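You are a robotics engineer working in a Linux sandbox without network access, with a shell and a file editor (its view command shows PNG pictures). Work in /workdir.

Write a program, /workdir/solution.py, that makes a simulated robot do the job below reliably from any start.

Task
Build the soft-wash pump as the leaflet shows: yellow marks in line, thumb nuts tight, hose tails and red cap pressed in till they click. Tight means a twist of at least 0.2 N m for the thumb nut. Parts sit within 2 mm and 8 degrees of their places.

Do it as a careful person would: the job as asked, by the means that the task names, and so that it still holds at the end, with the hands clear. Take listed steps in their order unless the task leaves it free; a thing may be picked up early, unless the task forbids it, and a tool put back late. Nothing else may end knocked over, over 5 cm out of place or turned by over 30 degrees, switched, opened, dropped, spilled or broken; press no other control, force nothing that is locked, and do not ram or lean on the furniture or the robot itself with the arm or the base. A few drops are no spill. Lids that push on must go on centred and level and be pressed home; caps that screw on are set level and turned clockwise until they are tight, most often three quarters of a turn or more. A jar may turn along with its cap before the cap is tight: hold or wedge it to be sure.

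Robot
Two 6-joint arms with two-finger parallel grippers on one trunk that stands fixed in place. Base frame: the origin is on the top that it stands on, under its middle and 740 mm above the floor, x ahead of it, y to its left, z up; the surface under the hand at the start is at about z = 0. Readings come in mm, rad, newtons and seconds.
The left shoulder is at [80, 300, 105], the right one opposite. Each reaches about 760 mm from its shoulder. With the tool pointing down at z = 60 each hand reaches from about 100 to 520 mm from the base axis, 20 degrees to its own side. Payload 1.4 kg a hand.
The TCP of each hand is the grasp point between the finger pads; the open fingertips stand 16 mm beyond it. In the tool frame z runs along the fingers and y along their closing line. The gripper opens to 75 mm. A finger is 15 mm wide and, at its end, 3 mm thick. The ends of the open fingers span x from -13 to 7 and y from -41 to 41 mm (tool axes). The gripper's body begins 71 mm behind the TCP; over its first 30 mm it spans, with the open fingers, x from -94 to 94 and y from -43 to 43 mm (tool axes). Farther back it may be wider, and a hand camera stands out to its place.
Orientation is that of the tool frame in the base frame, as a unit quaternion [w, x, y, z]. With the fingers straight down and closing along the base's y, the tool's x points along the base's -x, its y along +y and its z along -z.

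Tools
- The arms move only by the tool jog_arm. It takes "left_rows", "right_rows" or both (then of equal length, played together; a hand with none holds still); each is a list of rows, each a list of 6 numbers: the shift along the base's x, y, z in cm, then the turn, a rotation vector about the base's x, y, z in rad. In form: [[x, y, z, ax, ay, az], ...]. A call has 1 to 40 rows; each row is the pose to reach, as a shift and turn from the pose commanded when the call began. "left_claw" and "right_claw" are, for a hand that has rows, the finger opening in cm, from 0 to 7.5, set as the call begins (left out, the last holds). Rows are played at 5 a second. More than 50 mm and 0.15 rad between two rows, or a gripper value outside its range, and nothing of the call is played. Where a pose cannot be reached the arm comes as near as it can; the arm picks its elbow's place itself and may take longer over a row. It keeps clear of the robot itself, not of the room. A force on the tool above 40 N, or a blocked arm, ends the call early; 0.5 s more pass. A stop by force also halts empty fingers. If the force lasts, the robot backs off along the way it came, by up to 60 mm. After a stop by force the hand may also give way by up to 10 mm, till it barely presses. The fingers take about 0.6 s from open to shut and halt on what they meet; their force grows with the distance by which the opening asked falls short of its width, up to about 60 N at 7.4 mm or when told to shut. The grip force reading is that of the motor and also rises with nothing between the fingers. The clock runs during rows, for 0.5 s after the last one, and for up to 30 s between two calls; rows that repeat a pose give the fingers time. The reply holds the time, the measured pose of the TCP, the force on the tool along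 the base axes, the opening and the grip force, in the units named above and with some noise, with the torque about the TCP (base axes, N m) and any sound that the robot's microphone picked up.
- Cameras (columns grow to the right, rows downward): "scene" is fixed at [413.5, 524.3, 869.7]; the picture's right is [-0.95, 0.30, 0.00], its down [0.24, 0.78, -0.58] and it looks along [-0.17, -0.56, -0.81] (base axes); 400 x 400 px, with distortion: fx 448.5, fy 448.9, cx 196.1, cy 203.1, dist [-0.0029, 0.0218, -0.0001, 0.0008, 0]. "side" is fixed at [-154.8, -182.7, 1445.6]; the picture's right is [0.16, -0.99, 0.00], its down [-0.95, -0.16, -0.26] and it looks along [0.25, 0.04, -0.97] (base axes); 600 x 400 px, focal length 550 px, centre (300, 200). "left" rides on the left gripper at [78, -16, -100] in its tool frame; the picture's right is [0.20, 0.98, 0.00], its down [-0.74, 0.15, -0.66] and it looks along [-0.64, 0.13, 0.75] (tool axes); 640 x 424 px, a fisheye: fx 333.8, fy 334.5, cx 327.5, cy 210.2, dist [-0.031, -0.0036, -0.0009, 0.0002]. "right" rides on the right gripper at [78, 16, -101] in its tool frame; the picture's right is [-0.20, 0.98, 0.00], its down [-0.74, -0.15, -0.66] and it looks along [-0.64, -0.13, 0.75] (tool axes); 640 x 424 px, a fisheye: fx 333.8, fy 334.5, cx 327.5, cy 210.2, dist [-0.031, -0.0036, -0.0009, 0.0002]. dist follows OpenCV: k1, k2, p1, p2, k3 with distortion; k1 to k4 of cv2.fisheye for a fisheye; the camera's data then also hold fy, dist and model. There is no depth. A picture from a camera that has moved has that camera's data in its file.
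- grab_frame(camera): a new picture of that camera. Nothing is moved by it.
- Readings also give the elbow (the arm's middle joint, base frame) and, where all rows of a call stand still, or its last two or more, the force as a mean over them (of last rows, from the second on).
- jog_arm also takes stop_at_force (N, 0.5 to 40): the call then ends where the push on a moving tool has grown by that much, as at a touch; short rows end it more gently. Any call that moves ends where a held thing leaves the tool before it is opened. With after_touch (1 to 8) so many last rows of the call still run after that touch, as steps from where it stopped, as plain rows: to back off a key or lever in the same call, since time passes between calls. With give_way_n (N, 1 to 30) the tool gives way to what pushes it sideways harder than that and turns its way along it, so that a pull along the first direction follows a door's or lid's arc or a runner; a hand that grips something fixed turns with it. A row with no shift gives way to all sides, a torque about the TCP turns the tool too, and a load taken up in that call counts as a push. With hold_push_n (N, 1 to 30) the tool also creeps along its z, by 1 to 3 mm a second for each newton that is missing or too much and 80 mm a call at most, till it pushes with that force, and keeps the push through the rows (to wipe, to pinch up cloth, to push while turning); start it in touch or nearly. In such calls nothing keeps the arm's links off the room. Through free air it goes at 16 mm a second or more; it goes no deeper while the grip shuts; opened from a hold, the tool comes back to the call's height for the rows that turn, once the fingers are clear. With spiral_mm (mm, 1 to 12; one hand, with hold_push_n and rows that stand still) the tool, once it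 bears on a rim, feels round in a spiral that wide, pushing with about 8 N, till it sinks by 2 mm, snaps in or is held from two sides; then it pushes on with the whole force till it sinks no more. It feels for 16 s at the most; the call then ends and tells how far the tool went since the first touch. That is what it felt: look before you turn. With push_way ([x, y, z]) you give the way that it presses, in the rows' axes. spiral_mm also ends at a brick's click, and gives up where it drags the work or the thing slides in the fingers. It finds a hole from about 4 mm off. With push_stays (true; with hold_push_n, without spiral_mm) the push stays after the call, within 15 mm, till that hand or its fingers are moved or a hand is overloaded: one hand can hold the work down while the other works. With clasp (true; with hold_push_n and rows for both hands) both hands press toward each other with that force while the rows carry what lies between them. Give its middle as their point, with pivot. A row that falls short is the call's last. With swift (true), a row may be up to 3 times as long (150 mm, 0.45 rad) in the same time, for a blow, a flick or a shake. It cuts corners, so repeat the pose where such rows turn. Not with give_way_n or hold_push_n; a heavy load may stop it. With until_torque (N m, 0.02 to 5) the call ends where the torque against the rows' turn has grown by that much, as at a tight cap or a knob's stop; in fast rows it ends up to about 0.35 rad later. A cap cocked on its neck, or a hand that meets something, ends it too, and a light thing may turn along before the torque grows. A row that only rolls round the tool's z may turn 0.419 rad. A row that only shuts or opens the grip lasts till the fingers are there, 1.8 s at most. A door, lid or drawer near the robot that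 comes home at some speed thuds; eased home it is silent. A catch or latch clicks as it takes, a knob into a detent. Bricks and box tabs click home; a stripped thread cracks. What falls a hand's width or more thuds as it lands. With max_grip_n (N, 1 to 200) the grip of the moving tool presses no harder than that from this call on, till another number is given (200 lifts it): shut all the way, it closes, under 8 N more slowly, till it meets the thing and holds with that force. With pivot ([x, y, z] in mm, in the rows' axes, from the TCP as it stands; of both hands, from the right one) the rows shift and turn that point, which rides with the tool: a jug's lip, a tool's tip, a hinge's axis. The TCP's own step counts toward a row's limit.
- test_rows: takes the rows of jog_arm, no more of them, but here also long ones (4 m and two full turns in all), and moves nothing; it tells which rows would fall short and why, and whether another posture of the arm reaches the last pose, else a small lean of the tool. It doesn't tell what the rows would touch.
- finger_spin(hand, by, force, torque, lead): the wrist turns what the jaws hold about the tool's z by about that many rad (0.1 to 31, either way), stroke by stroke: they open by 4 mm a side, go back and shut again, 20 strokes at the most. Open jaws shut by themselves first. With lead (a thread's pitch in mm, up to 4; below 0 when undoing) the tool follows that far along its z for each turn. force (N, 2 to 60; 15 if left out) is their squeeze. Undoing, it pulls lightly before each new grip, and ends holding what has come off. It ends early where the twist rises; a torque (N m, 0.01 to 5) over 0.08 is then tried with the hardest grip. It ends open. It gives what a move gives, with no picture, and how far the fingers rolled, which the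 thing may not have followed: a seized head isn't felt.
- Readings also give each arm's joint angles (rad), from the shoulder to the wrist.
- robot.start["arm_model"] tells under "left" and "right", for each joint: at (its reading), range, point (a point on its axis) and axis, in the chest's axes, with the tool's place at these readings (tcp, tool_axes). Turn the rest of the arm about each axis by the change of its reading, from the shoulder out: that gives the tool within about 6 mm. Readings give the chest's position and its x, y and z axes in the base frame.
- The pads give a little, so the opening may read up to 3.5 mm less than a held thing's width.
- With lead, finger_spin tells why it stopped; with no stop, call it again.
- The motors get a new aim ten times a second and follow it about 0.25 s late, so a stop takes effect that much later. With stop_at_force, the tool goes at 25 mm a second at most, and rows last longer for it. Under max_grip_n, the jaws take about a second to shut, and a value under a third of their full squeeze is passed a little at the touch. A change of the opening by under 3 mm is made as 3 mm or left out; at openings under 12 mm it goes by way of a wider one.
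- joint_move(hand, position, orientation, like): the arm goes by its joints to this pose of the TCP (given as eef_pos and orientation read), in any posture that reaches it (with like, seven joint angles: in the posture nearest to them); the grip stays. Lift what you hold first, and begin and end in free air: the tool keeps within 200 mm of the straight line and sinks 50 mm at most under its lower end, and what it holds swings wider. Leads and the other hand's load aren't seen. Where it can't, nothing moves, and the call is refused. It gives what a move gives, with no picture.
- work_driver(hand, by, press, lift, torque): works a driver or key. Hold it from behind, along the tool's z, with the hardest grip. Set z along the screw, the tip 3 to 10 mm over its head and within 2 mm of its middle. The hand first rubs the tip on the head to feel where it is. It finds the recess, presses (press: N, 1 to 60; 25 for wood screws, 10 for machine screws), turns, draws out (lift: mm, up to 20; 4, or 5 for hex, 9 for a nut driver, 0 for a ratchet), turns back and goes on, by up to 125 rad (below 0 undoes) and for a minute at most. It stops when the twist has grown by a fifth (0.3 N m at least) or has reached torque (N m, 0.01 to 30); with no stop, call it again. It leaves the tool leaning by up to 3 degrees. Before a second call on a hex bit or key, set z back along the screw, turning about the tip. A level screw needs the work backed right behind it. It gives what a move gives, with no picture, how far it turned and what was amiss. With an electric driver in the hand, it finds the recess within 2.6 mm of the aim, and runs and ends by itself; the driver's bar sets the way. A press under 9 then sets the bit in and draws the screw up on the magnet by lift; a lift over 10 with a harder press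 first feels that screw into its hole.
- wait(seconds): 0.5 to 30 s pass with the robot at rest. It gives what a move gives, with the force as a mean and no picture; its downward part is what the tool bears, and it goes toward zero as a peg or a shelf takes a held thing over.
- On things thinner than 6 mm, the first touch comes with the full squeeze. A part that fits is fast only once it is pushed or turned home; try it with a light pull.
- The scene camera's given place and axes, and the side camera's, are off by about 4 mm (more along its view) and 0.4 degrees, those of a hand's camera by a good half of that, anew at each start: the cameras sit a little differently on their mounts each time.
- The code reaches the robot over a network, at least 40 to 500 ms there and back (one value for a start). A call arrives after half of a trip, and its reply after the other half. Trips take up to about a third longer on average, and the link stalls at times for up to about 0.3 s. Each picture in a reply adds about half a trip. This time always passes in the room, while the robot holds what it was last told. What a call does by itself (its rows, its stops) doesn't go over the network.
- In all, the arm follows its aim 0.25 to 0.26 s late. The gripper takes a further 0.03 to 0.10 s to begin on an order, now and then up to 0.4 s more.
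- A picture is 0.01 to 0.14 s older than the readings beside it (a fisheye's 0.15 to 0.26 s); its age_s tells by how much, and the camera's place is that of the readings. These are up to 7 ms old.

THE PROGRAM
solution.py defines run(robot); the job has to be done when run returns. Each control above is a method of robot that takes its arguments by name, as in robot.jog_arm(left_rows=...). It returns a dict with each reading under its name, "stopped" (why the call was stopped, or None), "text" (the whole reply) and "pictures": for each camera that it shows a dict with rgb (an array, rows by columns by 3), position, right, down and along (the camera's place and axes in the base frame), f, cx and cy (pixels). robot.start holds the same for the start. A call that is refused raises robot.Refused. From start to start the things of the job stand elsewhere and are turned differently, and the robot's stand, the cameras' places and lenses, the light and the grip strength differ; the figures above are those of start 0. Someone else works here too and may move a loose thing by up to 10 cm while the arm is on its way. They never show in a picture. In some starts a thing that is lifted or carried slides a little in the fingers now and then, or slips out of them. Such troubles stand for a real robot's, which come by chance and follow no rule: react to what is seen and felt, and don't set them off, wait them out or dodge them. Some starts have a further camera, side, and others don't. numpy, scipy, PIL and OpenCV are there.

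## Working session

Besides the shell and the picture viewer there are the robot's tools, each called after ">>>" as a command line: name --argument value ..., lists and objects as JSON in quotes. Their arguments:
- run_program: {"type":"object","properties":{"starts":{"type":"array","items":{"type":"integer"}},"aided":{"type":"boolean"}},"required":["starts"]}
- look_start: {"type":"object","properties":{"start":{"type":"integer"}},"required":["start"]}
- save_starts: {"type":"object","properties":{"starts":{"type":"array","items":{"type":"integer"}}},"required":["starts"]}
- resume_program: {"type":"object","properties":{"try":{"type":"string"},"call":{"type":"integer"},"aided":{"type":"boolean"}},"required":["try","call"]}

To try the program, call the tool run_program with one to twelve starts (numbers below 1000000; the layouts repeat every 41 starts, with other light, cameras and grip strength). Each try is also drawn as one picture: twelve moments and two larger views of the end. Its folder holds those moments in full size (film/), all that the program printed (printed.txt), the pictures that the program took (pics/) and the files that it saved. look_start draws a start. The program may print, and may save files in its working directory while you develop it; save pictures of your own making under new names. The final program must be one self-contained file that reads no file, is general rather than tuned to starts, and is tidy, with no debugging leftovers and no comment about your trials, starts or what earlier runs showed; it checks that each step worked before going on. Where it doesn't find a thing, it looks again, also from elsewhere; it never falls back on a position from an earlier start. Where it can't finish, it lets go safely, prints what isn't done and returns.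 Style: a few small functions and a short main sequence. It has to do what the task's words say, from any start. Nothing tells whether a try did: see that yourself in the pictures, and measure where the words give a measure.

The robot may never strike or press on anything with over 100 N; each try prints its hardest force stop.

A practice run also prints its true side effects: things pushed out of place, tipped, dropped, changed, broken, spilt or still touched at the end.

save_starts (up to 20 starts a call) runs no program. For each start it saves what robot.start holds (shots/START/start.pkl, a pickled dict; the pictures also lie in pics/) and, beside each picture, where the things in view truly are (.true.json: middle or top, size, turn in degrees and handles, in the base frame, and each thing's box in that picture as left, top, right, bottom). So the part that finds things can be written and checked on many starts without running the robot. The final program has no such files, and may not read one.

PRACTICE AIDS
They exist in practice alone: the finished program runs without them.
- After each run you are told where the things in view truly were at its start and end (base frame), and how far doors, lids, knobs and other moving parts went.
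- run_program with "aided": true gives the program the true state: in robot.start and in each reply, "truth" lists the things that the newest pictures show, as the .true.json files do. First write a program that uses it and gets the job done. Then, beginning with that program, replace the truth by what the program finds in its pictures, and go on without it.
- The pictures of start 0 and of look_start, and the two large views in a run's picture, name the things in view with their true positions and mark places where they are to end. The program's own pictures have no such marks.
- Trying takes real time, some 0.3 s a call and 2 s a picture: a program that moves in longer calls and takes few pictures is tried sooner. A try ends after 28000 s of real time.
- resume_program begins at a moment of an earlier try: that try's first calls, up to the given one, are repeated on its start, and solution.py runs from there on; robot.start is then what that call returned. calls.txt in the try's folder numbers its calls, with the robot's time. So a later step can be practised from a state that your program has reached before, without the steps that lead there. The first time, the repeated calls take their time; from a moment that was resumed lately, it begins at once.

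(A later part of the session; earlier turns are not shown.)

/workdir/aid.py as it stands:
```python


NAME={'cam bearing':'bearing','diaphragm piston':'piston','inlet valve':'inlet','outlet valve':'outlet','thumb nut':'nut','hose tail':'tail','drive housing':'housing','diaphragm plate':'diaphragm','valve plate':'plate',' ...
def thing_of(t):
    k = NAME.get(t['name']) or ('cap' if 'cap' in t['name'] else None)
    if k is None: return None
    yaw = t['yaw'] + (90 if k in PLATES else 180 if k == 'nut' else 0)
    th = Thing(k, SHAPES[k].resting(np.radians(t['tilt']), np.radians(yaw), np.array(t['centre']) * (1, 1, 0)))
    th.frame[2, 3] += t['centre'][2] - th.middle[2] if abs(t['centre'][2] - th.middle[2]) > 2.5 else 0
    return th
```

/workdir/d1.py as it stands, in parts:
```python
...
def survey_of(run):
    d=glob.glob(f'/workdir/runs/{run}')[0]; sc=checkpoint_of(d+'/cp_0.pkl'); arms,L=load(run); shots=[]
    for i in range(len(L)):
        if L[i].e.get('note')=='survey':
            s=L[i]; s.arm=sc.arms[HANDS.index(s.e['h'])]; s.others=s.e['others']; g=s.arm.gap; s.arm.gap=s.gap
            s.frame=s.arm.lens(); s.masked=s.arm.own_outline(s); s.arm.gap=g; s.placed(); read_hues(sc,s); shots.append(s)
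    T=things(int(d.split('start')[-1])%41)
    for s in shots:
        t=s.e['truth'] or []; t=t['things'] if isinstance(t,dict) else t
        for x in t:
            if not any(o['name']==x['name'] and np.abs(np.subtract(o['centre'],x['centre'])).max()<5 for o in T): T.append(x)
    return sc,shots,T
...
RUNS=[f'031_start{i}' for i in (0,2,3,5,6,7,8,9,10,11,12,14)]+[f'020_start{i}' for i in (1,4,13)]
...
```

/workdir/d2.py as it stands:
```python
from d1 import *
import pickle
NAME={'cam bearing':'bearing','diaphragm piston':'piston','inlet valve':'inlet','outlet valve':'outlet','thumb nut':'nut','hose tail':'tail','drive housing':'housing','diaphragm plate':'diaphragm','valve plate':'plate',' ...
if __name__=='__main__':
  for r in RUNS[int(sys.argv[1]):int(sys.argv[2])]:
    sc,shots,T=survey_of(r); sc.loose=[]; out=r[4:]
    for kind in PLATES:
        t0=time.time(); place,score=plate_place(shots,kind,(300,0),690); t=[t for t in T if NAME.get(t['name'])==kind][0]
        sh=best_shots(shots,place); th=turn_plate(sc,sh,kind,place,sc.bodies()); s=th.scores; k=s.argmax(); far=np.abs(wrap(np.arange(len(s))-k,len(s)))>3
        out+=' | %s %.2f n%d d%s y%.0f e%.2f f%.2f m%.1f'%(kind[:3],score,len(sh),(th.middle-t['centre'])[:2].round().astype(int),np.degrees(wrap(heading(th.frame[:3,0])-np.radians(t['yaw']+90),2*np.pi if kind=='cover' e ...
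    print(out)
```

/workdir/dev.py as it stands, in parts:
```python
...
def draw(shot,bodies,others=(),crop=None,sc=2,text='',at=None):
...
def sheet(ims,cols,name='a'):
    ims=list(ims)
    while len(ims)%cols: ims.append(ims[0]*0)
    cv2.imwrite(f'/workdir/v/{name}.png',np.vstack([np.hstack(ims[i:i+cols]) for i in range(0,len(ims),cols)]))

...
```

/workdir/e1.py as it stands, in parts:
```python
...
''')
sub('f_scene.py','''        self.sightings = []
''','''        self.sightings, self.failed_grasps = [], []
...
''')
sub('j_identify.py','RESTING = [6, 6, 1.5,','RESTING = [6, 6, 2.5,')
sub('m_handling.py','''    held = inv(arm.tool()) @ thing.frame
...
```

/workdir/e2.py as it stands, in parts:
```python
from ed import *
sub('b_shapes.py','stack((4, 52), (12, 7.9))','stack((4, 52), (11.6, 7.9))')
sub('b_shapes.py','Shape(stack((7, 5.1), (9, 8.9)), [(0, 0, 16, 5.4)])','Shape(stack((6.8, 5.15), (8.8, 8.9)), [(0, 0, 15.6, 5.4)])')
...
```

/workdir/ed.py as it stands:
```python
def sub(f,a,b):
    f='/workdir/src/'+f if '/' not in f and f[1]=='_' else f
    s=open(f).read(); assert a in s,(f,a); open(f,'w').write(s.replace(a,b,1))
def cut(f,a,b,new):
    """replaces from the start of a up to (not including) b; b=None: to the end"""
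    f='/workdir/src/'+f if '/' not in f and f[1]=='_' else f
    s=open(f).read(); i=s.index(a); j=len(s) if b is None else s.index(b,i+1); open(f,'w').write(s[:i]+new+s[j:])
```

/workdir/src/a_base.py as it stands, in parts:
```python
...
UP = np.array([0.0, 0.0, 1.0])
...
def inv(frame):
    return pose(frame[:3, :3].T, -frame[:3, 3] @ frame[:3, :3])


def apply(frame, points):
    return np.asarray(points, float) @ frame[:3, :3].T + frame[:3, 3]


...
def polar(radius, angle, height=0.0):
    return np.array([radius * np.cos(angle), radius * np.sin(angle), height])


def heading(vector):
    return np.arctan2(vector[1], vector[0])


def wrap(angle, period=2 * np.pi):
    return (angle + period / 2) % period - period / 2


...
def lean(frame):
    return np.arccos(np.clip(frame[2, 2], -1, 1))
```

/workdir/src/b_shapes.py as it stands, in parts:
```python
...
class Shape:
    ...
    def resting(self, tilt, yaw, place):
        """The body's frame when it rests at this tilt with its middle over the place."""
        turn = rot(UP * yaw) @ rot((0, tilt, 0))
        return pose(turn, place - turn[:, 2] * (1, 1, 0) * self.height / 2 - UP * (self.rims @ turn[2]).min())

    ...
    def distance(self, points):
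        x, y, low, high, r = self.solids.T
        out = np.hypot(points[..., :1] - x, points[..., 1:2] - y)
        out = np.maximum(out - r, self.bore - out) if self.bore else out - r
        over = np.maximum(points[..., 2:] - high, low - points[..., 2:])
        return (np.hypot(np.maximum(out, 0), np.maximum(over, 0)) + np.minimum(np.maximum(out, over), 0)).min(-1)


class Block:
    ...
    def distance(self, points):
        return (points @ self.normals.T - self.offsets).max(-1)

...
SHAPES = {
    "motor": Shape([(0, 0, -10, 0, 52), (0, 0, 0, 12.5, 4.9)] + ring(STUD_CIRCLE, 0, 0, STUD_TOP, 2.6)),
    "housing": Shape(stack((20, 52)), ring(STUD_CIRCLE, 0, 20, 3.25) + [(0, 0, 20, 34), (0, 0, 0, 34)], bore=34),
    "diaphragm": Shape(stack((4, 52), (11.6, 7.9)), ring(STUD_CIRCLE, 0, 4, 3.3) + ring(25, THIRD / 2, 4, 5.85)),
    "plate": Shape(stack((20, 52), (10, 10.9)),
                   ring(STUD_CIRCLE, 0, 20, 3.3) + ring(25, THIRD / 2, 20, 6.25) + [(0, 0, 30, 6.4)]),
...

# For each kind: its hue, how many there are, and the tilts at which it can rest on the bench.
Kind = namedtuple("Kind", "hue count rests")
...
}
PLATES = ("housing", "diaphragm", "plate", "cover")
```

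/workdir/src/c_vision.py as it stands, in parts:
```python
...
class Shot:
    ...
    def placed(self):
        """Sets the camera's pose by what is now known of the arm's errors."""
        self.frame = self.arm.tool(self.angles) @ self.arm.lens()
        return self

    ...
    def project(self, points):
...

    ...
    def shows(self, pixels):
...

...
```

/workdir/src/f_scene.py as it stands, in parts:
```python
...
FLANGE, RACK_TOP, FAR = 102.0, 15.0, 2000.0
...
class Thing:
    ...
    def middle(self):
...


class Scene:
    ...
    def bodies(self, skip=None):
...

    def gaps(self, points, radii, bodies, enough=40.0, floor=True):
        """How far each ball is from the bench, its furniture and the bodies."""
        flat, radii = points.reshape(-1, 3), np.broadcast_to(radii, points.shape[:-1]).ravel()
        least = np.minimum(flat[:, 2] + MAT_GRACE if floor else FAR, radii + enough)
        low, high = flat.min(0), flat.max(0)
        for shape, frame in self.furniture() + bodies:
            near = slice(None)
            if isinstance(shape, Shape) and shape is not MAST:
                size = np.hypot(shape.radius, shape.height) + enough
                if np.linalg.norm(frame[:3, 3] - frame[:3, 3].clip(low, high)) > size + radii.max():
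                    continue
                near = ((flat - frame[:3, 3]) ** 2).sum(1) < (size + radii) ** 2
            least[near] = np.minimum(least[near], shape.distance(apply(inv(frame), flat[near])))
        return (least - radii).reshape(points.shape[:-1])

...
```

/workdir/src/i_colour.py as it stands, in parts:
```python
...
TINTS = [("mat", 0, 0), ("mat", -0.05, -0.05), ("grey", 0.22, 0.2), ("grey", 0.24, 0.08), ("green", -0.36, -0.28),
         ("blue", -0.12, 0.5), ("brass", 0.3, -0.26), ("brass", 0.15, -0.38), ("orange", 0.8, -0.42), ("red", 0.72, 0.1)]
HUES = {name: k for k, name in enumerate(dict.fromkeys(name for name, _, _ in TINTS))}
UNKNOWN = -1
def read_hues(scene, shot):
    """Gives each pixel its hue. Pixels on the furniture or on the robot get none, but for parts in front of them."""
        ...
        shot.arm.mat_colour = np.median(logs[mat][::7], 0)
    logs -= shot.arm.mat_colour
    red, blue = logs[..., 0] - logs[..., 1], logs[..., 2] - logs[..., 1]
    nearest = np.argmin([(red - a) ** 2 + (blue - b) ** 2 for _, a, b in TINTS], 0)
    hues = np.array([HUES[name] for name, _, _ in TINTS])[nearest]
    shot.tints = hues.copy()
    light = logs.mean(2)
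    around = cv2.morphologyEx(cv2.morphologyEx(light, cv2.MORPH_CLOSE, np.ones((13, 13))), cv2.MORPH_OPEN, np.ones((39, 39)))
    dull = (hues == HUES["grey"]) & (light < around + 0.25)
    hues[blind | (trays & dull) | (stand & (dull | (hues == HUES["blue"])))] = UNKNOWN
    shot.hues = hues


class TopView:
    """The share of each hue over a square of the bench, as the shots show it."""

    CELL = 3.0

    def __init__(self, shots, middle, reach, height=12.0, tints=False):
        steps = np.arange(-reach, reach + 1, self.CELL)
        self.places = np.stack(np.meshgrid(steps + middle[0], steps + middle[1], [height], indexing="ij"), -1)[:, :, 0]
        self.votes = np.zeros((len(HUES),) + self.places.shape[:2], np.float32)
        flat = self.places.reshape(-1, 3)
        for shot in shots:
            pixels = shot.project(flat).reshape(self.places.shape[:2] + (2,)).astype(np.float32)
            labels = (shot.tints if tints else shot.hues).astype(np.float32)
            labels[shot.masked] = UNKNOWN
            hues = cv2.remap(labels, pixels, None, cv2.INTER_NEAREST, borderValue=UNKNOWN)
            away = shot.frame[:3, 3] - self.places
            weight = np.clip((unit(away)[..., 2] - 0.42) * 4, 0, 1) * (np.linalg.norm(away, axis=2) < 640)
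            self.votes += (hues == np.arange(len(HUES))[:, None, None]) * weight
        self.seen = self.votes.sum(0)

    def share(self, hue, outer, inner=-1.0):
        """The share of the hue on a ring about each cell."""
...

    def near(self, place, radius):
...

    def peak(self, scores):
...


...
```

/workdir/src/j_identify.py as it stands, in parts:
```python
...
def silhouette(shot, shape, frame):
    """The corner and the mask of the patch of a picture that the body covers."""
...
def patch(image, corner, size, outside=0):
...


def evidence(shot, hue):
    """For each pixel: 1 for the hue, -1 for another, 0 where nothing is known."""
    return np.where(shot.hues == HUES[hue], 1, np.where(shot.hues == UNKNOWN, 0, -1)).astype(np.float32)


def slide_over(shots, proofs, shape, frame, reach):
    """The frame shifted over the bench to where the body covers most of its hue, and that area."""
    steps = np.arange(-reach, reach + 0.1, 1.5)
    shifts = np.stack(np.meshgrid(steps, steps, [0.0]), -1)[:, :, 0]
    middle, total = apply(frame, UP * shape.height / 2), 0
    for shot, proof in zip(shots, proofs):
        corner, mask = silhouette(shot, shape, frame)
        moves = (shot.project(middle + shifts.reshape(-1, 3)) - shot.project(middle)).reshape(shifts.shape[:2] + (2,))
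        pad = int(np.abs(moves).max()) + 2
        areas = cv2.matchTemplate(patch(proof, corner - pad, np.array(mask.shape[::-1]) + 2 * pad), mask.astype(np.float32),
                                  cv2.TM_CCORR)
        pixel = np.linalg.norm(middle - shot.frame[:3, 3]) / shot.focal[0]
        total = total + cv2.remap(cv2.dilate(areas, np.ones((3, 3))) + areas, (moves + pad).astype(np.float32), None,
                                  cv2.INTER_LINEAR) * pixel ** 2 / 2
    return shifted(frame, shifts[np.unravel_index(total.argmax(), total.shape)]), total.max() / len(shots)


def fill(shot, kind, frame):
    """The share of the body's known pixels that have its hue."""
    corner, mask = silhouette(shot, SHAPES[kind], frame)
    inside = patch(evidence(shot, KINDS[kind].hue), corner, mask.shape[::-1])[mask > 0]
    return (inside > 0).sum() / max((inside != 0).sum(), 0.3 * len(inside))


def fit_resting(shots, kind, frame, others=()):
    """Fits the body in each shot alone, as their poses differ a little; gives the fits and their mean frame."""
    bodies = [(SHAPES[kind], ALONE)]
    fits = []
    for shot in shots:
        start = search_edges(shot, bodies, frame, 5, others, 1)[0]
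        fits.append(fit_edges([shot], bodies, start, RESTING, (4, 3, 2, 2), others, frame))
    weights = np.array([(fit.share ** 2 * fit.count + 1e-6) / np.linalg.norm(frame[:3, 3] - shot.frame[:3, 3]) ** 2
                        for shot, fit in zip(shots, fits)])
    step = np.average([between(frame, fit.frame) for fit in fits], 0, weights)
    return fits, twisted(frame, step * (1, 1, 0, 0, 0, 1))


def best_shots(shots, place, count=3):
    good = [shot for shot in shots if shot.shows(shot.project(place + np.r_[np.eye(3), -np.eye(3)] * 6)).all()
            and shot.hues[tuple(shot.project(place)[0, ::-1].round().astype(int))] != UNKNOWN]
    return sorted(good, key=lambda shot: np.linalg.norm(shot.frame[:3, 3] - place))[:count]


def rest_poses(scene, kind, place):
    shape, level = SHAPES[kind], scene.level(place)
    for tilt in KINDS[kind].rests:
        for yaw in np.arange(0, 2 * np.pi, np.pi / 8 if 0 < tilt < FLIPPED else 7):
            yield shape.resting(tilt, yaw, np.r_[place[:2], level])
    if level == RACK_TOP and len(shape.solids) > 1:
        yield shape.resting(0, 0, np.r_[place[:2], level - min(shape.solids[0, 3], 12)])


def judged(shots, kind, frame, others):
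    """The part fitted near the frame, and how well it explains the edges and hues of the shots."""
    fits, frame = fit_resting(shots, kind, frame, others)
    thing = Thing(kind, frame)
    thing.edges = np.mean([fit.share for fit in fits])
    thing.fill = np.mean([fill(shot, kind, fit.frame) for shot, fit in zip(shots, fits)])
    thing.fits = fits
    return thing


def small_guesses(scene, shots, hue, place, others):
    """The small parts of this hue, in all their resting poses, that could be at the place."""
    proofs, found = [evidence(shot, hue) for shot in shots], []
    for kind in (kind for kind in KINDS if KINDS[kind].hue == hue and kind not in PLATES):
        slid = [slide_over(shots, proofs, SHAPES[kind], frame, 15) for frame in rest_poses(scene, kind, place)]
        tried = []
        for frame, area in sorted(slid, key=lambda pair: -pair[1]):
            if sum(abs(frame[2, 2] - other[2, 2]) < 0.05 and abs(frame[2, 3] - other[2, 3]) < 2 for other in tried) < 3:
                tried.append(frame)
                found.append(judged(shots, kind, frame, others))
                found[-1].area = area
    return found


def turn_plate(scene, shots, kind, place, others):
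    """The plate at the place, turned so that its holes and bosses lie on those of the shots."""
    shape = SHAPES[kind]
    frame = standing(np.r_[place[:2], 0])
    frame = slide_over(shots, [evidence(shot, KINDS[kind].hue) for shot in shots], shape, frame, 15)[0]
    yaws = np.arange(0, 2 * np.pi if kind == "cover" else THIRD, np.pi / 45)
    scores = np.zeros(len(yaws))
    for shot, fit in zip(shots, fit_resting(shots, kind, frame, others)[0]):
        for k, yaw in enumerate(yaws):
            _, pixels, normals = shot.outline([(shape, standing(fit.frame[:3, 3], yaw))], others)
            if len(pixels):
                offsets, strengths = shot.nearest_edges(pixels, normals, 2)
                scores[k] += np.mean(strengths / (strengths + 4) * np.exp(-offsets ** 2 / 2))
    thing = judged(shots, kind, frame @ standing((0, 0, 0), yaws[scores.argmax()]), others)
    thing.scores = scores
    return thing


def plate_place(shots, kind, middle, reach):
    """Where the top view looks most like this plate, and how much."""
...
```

```bash
cd /workdir && python3 - <<'E'
from ed import *
cut('i_colour.py','''    dull = (hues''','''class TopView''','''    dull = light < np.maximum(around, np.median(light[trays & ~blind]) if (trays & ~blind).any() else -FAR) + 0.25
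    hues[(trays & dull & (hues == HUES["grey"])) | (stand & np.isin(hues, (HUES["grey"], HUES["blue"])))] = HUES["tray"]
    hues[blind] = UNKNOWN
    shot.hues = hues


''')
sub('i_colour.py','enumerate(dict.fromkeys(name for name, _, _ in TINTS))','enumerate(["mat", "tray", "red", "orange", "brass", "green", "blue", "grey"])')
sub('i_colour.py','''        self.seen = self.votes.sum(0)''','''        self.seen = self.votes.sum(0) - 0.6 * self.votes[HUES["tray"]]''')
cut('b_shapes.py','# For each kind: its hue','PLATES =','''# For each kind: its hue, the share of it that has that hue, and the tilts at which it rests, the likeliest first.
Kind = namedtuple("Kind", "hue share rests")
LEVEL, FLIPPED = np.pi / 2, np.pi
KINDS = {
    "housing": Kind("grey", 0.65, [0]),
    "diaphragm": Kind("orange", 0.95, [0]),
    "plate": Kind("grey", 1.0, [0]),
    "cover": Kind("blue", 0.9, [0]),
    "bearing": Kind("red", 0.45, [0, LEVEL]),
    "piston": Kind("grey", 0.95, [0, LEVEL, FLIPPED]),
    "inlet": Kind("green", 0.8, [0, LEVEL, FLIPPED]),
    "outlet": Kind("blue", 0.85, [0, LEVEL, FLIPPED]),
    "nut": Kind("brass", 0.8, [LEVEL, 1.24, 0, FLIPPED]),
    "tail": Kind("grey", 0.95, [1.71, 0]),
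    "cap": Kind("red", 0.9, [0, LEVEL]),
}
''')
cut('j_identify.py','def evidence','def slide_over','''def evidence(shot, hue):
    """For each pixel, how much it speaks for a part of this hue."""
    worth = np.full(len(HUES) + 1, 0.2, np.float32)
    worth[[HUES[hue], HUES["mat"], HUES["tray"], UNKNOWN]] = 1, -1, -0.4, 0
    return worth[shot.hues]


def explain(shots, thing):
    """Takes the pixels that a known thing covers out of the shots' hues."""
    for shot in shots:
        corner, mask = silhouette(shot, thing.shape, thing.frame)
        shot.hues[patch(cv2.dilate(mask, np.ones((7, 7))), -corner, shot.hues.shape[::-1]) > 0] = UNKNOWN


''')
cut('j_identify.py','def fill','def fit_resting','''def fill(shot, kind, frame):
    """The share of the body's known pixels that have its hue."""
    corner, mask = silhouette(shot, SHAPES[kind], frame)
    inside = patch(shot.hues.astype(np.float32), corner, mask.shape[::-1], UNKNOWN)[mask > 0]
    return (inside == HUES[KINDS[kind].hue]).sum() / max((inside != UNKNOWN).sum(), 0.3 * len(inside))


''')
cut('j_identify.py','def judged','def turn_plate','''def judged(shots, kind, frame, others):
    """The part fitted near the frame, with how well it explains the edges and hues of the shots."""
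    fits, frame = fit_resting(shots, kind, frame, others)
    thing = Thing(kind, frame)
    thing.edges = np.mean([fit.share for fit in fits])
    thing.fill = np.mean([fill(shot, kind, fit.frame) for shot, fit in zip(shots, fits)])
    thing.merit = thing.edges - max(0, abs(thing.fill - KINDS[kind].share) - 0.15)
    return thing


def small_guesses(scene, shots, hue, place, others):
    """The small parts of this hue, in their resting poses, that could be at the place; the likeliest first."""
    proofs, found = [evidence(shot, hue) for shot in shots], []
    for kind in (kind for kind in KINDS if KINDS[kind].hue == hue and kind not in PLATES):
        for rank, frames in enumerate(rest_poses(scene, kind, place)):
            slid = sorted((slide_over(shots, proofs, SHAPES[kind], frame, 15) for frame in frames), key=lambda pair: -pair[1])
            for frame, area in slid[:4]:
                found.append(judged(shots, kind, frame, others))
                found[-1].area = area
                found[-1].merit += 0.08 * (rank == 0)
    most = max(100, *(thing.area for thing in found))
    return sorted(found, key=lambda thing: -thing.merit - 0.8 * thing.area / most)


''')
cut('j_identify.py','def rest_poses','def judged','''def rest_poses(scene, kind, place):
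    """For each way in which the part can rest at the place, its poses. In the rack it may stand in a hole."""
    shape = SHAPES[kind]
    for level in sorted({scene.level(place + polar(12, angle)) for angle in range(6)}):
        for tilt in KINDS[kind].rests:
            yaws = np.arange(16) * np.pi / 8 if 0 < tilt < FLIPPED else [0]
            yield [shape.resting(tilt, yaw, np.r_[place[:2], level]) for yaw in yaws]
        if level == RACK_TOP and len(shape.solids) > 1:
            yield [shape.resting(0, 0, np.r_[place[:2], level - min(shape.solids[0, 3], 11)])]


''')
sub('j_identify.py','''    good = [shot for shot in shots if shot.shows(shot.project(place + np.r_[np.eye(3), -np.eye(3)] * 6)).all()
            and shot.hues[tuple(shot.project(place)[0, ::-1].round().astype(int))] != UNKNOWN]
''','''    """The nearest shots that have the place in plain view."""
    def plain(shot):
        pixels = shot.project(place + np.r_[np.eye(3), -np.eye(3)] * 6)
        return shot.shows(pixels).all() and (shot.hues[tuple(pixels.round().astype(int).T[::-1])] != UNKNOWN).sum() > 3

    good = filter(plain, shots)
''')
E
cat >> src/j_identify.py <<'E'


def hue_peaks(shots, middle, reach):
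    """The places in the top view where a small part's hue gathers, with that hue."""
    view = TopView(shots, middle, reach)
    for hue in ("red", "brass", "green", "blue", "grey"):
        scores = view.share(hue, 16 if hue == "red" else 7)
        for _ in range(16):
            place, score = view.peak(scores)
            if score < (0.22 if hue == "red" else 0.35):
                break
            scores[view.near(place, 14)] = 0
            if TopView(shots, place, 6).votes[HUES[hue]].mean() > 0.15 or hue == "red":
                yield hue, place


def take_stock(scene, shots, middle=(300, 0), reach=690):
    """Adds the parts that the shots show within reach of the middle and that are not known yet."""
    def accept(thing):
        if thing.edges > 0.42 and thing.fill > 0.6 * KINDS[thing.kind].share and not scene.crowds(thing):
            scene.loose.append(thing)
            explain(shots, thing)

    for shot in shots:
        read_hues(scene, shot.placed())
    for thing in scene.loose:
        explain(shots, thing)
    for kind in PLATES:
        if not any(shape is SHAPES[kind] for shape, _ in scene.bodies()):
            place, score = plate_place(shots, kind, middle, reach)
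            if score > 0.6 and best_shots(shots, place):
                accept(turn_plate(scene, best_shots(shots, place), kind, place, scene.bodies()))
    for hue, place in hue_peaks(shots, middle, reach):
        if best_shots(shots, place):
            guesses = small_guesses(scene, best_shots(shots, place), hue, place, scene.bodies())
            guesses[0].guesses = guesses
            accept(guesses[0])
E
python3 - <<'E'
from ed import *
sub('f_scene.py','''    def gaps(self''','''    def crowds(self, thing):
        """Whether the thing would lie inside one that is known."""
        return any(shape.distance(apply(inv(frame), thing.middle)) < 3 for shape, frame in self.bodies())

    def gaps(self''')
sub('d1.py','s.placed(); read_hues(sc,s); shots','s.placed(); shots')
E
cat > d3.py <<'E'
from d2 import *
import collections
want=dict(housing=1,diaphragm=1,plate=1,cover=1,bearing=1,piston=3,inlet=3,outlet=1,nut=3,tail=2,cap=1)
f=lambda g:'%s %.0f z%.0f e%.2f f%.2f a%.0f'%(g.kind,np.degrees(lean(g.frame)),g.middle[2],g.edges,g.fill,getattr(g,'area',0))
ims=[]
for r in RUNS[int(sys.argv[1]):int(sys.argv[2])]:
    sc,shots,T=survey_of(r); sc.loose=[]; t0=time.time(); take_stock(sc,shots); c=collections.Counter(t.kind for t in sc.loose)
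    print(r,'%.0fs'%(time.time()-t0),{k:c[k]-want[k] for k in want if c[k]!=want[k]})
    for b in sc.loose:
        t=min(T,key=lambda t:np.linalg.norm(np.subtract(t['centre'],b.middle)[:2])); d=np.linalg.norm(np.subtract(t['centre'],b.middle)[:2])
        ok=d<22 and NAME.get(t['name'])==b.kind and abs(np.degrees(lean(b.frame))-t['tilt'])<8
        if ok and b.kind=='nut': ok=abs(wrap(heading(b.frame[:3,2])-np.radians(t['yaw']+180)))<0.3
        if not ok and (d<22 or b.kind not in ('cap','tail') or c[b.kind]>want[b.kind]): print('   ','BAD' if d<22 else ' ? ',b.middle[:2].round().astype(int),f(b),'' if d>22 else (t['name'],t['tilt']))
        if b.kind=='tail': s=best_shots([x for x in shots],b.middle+UP*0) or sorted(shots,key=lambda s:np.linalg.norm(s.frame[:3,3]-b.middle)+1e3*~s.shows(s.project(b.middle))[0]); ims.append(draw(s[0],[(b.shape,b.frame)],crop=60,sc=3,text=r[9:]+' %.2f'%b.edges))
sheet(ims,8,'t'+sys.argv[1])
E
cat > d3.sh <<'E'
export OMP_NUM_THREADS=1 OPENBLAS_NUM_THREADS=1; (python3 d3.py 0 8 > v/o1 2>&1 & python3 d3.py 8 99 > v/o2 2>&1; wait); cat v/o1 v/o2 | head -70
E
bash d3.sh
```

```text
031_start0 13s {}
    BAD [ 287 -479] nut 90 z13 e0.57 f0.76 a529 ('diaphragm piston', 0)
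031_start2 13s {}
031_start3 11s {}
    BAD [409  -4] piston 0 z8 e0.80 f0.85 a259 ('diaphragm piston', 180)
031_start5 11s {}
031_start6 12s {}
031_start7 16s {}
031_start8 14s {}
031_start9 12s {'piston': 1}
     ?  [-47 221] piston 180 z8 e0.53 f0.93 a174 
031_start10 11s {}
031_start11 12s {}
031_start12 16s {'tail': -1}
031_start14 11s {'tail': 1}
     ?  [ -17 -380] tail 98 z8 e0.57 f0.69 a191 
     ?  [ 475 -232] tail 98 z8 e0.70 f0.97 a505 
020_start1 11s {}
020_start4 12s {}
020_start13 15s {}
```

```bash
cd /workdir && wc -l src/*.py *.py mk.sh d3.sh && cat mk.sh && cat src/a_base.py src/b_shapes.py
```

```text
    94 src/a_base.py
   130 src/b_shapes.py
   153 src/c_vision.py
    70 src/d_chain.py
   211 src/e_arm.py
   120 src/f_scene.py
    91 src/g_moves.py
    96 src/h_calibration.py
   103 src/i_colour.py
   181 src/j_identify.py
    34 src/k_seats.py
    33 src/k_survey.py
   127 src/l_grasps.py
    84 src/m_handling.py
   107 src/n_seating.py
    59 src/o_nuts.py
    63 src/p_pressing.py
    10 aid.py
    12 brief.py
    20 c1.py
    33 c2.py
    33 c3.py
    33 c4.py
    36 cam.py
    27 d1.py
    11 d2.py
    15 d3.py
    70 dbg.py
    42 dev.py
   177 e1.py
    13 e2.py
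   125 e3.py
     7 ed.py
    17 fake.py
    72 fitg.py
    48 fits.py
    15 g1.py
    31 g2.py
    17 g3.py
    14 g4.py
     5 g5.py
    32 kin.py
    15 mos.py
    16 p1.py
    20 p2.py
    19 q1.py
     9 q10.py
    11 q11.py
     9 q12.py
    17 q2.py
    13 q3.py
    18 q4.py
    16 q5.py
    10 q6.py
     8 q7.py
     3 q8.py
    12 q9.py
    62 rims.py
    22 show.py
  1765 solution.py
    18 t.py
    22 t2.py
    10 t3.py
     7 truth.py
    43 xlib.py
    10 mk.sh
     1 d3.sh
  4827 total
#!/bin/bash
# mk.sh [test file] [checkpoint]: development build
cd /workdir; cat src/[a-y]_*.py aid.py ${1:-src/z_main.py} dbg.py > solution.py
if [ -n "$2" ]; then echo "SAVED = _zl.decompress(_b64.b64decode('$(python3 -c "import sys,zlib,base64;print(base64.b64encode(zlib.compress(open('$2','rb').read())).decode())")'))" >> solution.py
python3 -c "
import pickle,pickletools
for op,a,_ in pickletools.genops(open('$2','rb').read()):
    if op.name.startswith('BININT'): print('resume at call',a); break"
else echo "SAVED = None" >> solution.py; fi
python3 -m py_compile solution.py
"""Builds the soft-wash pump with two soft arms, guided by the hand cameras.

Lengths are in mm, angles in rad. A pose is a 4 x 4 matrix. The frame of a part has its origin in
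the middle of the face that goes down in the pump, and z up along its axis.
"""
import copy
import functools
import itertools
from collections import namedtuple

import cv2
import numpy as np
from scipy.optimize import least_squares
from scipy.spatial.transform import Rotation

HANDS = ("left", "right")
UP = np.array([0.0, 0.0, 1.0])
TOOL_DOWN = np.diag([-1.0, 1.0, -1.0])
THIRD = 2 * np.pi / 3


# ---------------------------------------------------------------- geometry

def rot(vector):
    return cv2.Rodrigues(np.array(vector, float))[0]


def rotvec(matrix):
    return Rotation.from_matrix(matrix).as_rotvec()


def pose(turn=None, place=(0, 0, 0)):
    out = np.eye(4)
    out[:3, :3] = np.eye(3) if turn is None else turn
    out[:3, 3] = place
    return out


def inv(frame):
    return pose(frame[:3, :3].T, -frame[:3, 3] @ frame[:3, :3])


def apply(frame, points):
    return np.asarray(points, float) @ frame[:3, :3].T + frame[:3, 3]


def shifted(frame, by):
    return pose(frame[:3, :3], frame[:3, 3] + by)


def twisted(frame, twist):
    """The frame shifted by twist[:3] and turned about its own origin by twist[3:]."""
    return pose(rot(twist[3:]) @ frame[:3, :3], frame[:3, 3] + twist[:3])


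def between(start, end):
    return np.r_[end[:3, 3] - start[:3, 3], rotvec(end[:3, :3] @ start[:3, :3].T)]


def turned(frame, vector, about):
    return pose(rot(vector), about) @ shifted(frame, -np.asarray(about, float))


def unit(vector):
    return vector / (np.linalg.norm(vector, axis=-1, keepdims=True) + 1e-12)


def polar(radius, angle, height=0.0):
    return np.array([radius * np.cos(angle), radius * np.sin(angle), height])


def heading(vector):
    return np.arctan2(vector[1], vector[0])


def wrap(angle, period=2 * np.pi):
    return (angle + period / 2) % period - period / 2


def standing(place, yaw=0.0):
    return pose(rot(UP * yaw), place)


def aligned(frame, axis):
    """The frame turned the shortest way about its origin so that its z lies along the axis."""
    cross = np.cross(frame[:3, 2], axis)
    angle = np.arctan2(np.linalg.norm(cross), frame[:3, 2] @ axis)
    way = unit(cross) if np.linalg.norm(cross) > 1e-9 else frame[:3, 0]
    return twisted(frame, np.r_[0, 0, 0, way * angle])


def lean(frame):
    return np.arccos(np.clip(frame[2, 2], -1, 1))


# ---------------------------------------------------------------- the parts

class Shape:
    """A body made of upright cylinders (x, y, low, high, radius) with round holes (x, y, height, radius)."""

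    def __init__(self, solids, holes=(), bore=0.0):
        self.solids = np.array(solids, float)
        self.bore = bore
        self.radius = (np.hypot(*self.solids[:, :2].T) + self.solids[:, 4]).max()
        self.height = self.solids[:, 3].max()
        rims = [(x, y, z, r) for x, y, low, high, r in solids for z in (low, high)] + list(holes)
        points, tangents = [], []
        for x, y, z, r in rims:
            angles = np.linspace(0, 2 * np.pi, int(12 + 2 * r), endpoint=False)
            points += [polar(r, a, z) + (x, y, 0) for a in angles]
            tangents += [polar(1, a + np.pi / 2) for a in angles]
        self.rims, self.tangents = np.array(points), np.array(tangents)

    def edges(self, eye):
        """Points and directions of the rims and of the outline seen from the eye."""
        points, tangents = [self.rims], [self.tangents]
        for x, y, low, high, r in self.solids:
            away = eye[:2] - (x, y)
            spread = np.arccos(min(1.0, r / (np.hypot(*away) + 1e-6)))
            count = int(2 + (high - low) / 2)
            rise = np.outer(low + (high - low) * (np.arange(count) + 0.5) / count, UP)
            for side in (-1, 1):
                points.append(polar(r, heading(away) + side * spread) + (x, y, 0) + rise)
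                tangents.append(np.tile(UP, (count, 1)))
        return np.vstack(points), np.vstack(tangents)

    def hides(self, eye, points, skin=0.35):
        """Which of the points lie behind or inside the body, seen from the eye."""
        x, y, low, high, r = self.solids.T
        way = points - eye
        way[:, 2] = np.where(np.abs(way[:, 2]) < 1e-6, 1e-6, way[:, 2])
        square = (way[:, :2] ** 2).sum(1)[:, None] + 1e-9
        middle = -(way[:, :1] * (eye[0] - x) + way[:, 1:2] * (eye[1] - y)) / square
        miss = ((eye[0] - x) ** 2 + (eye[1] - y) ** 2) / square - middle ** 2
        half = np.sqrt(np.maximum((r - skin) ** 2 / square - miss, 0))
        ends = (low + skin - eye[2]) / way[:, 2:], (high - skin - eye[2]) / way[:, 2:]
        enter = np.maximum(np.maximum(middle - half, np.minimum(*ends)), 0)
        leave = np.minimum(np.minimum(middle + half, np.maximum(*ends)), 1)
        hit = enter < leave
        if self.bore:
            free = np.sqrt(np.maximum((self.bore + skin) ** 2 / square - miss, 0))
            hit &= (enter < middle - free) | (leave > middle + free)
        return hit.any(1)

    def resting(self, tilt, yaw, place):
        """The body's frame when it rests at this tilt with its middle over the place."""
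        turn = rot(UP * yaw) @ rot((0, tilt, 0))
        return pose(turn, place - turn[:, 2] * (1, 1, 0) * self.height / 2 - UP * (self.rims @ turn[2]).min())

    def balls(self, frame):
        """Balls (x, y, z, radius) along the body's rims, placed by the frame."""
        points = apply(frame, self.rims[::6])
        return np.c_[points, np.ones(len(points))]

    def distance(self, points):
        x, y, low, high, r = self.solids.T
        out = np.hypot(points[..., :1] - x, points[..., 1:2] - y)
        out = np.maximum(out - r, self.bore - out) if self.bore else out - r
        over = np.maximum(points[..., 2:] - high, low - points[..., 2:])
        return (np.hypot(np.maximum(out, 0), np.maximum(over, 0)) + np.minimum(np.maximum(out, over), 0)).min(-1)


class Block:
    """A convex body: a box, with further faces (normal, point) cut off."""

    def __init__(self, low, high, *cuts):
        faces = [(e, high) for e in np.eye(3)] + [(-e, low) for e in np.eye(3)] + list(cuts)
        self.normals = unit(np.array([normal for normal, _ in faces], float))
        self.offsets = (self.normals * [point for _, point in faces]).sum(1)

    def distance(self, points):
        return (points @ self.normals.T - self.offsets).max(-1)

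    def hides(self, eye, points, skin=0.0):
        height, rate = self.offsets - skin - self.normals @ eye, (points - eye) @ self.normals.T + 1e-9
        enter = np.where(rate < 0, height / rate, 0).max(1).clip(0)
        return enter < np.where(rate > 0, height / rate, 1).min(1).clip(None, 1)


def ring(radius, first, *rest, count=3):
    return [(*polar(radius, first + k * THIRD)[:2], *rest) for k in range(count)]


def stack(*steps):
    """Cylinders on one axis, from (height, radius) pairs going up."""
    tops = np.cumsum([height for height, _ in steps])
    return [(0, 0, top - height, top, radius) for top, (height, radius) in zip(tops, steps)]


STUD_CIRCLE, STUD_TOP = 43.0, 70.5
SHAPES = {
    "motor": Shape([(0, 0, -10, 0, 52), (0, 0, 0, 12.5, 4.9)] + ring(STUD_CIRCLE, 0, 0, STUD_TOP, 2.6)),
    "housing": Shape(stack((20, 52)), ring(STUD_CIRCLE, 0, 20, 3.25) + [(0, 0, 20, 34), (0, 0, 0, 34)], bore=34),
    "diaphragm": Shape(stack((4, 52), (11.6, 7.9)), ring(STUD_CIRCLE, 0, 4, 3.3) + ring(25, THIRD / 2, 4, 5.85)),
    "plate": Shape(stack((20, 52), (10, 10.9)),
                   ring(STUD_CIRCLE, 0, 20, 3.3) + ring(25, THIRD / 2, 20, 6.25) + [(0, 0, 30, 6.4)]),
    "cover": Shape(stack((20, 52), (16, 19), (8, 6.9)) + ring(37, -THIRD / 2, 20, 30.5, 9.9, count=2),
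                   ring(STUD_CIRCLE, 0, 20, 3.3) + ring(37, -THIRD / 2, 30.5, 5.8, count=2)),
    "bearing": Shape(stack((12, 16)), [(0, 0, 12, r) for r in (5.3, 8.3, 13.45)], bore=5.3),
    "piston": Shape(stack((6.8, 5.15), (8.8, 8.9)), [(0, 0, 15.6, 5.4)]),
    "inlet": Shape(stack((6, 5.25), (10, 7.7))),
    "outlet": Shape(stack((6, 5.25), (10, 7.7))),
    "nut": Shape(stack((20, 5.85), (12, 12.8)), [(0, 0, 0, 3.2), (0, 0, 32, 3.2)]),
    "tail": Shape(stack((10, 5.2), (12, 8.25), (20, 5.4)), [(0, 0, 42, 3.2)]),
    "cap": Shape(stack((23.6, 15.6))),
}

# For each kind: its hue, the share of it that has that hue, and the tilts at which it rests, the likeliest first.
Kind = namedtuple("Kind", "hue share rests")
LEVEL, FLIPPED = np.pi / 2, np.pi
KINDS = {
    "housing": Kind("grey", 0.65, [0]),
    "diaphragm": Kind("orange", 0.95, [0]),
    "plate": Kind("grey", 1.0, [0]),
    "cover": Kind("blue", 0.9, [0]),
    "bearing": Kind("red", 0.45, [0, LEVEL]),
    "piston": Kind("grey", 0.95, [0, LEVEL, FLIPPED]),
    "inlet": Kind("green", 0.8, [0, LEVEL, FLIPPED]),
    "outlet": Kind("blue", 0.85, [0, LEVEL, FLIPPED]),
    "nut": Kind("brass", 0.8, [LEVEL, 1.24, 0, FLIPPED]),
    "tail": Kind("grey", 0.95, [1.71, 0]),
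    "cap": Kind("red", 0.9, [0, LEVEL]),
}
PLATES = ("housing", "diaphragm", "plate", "cover")
```

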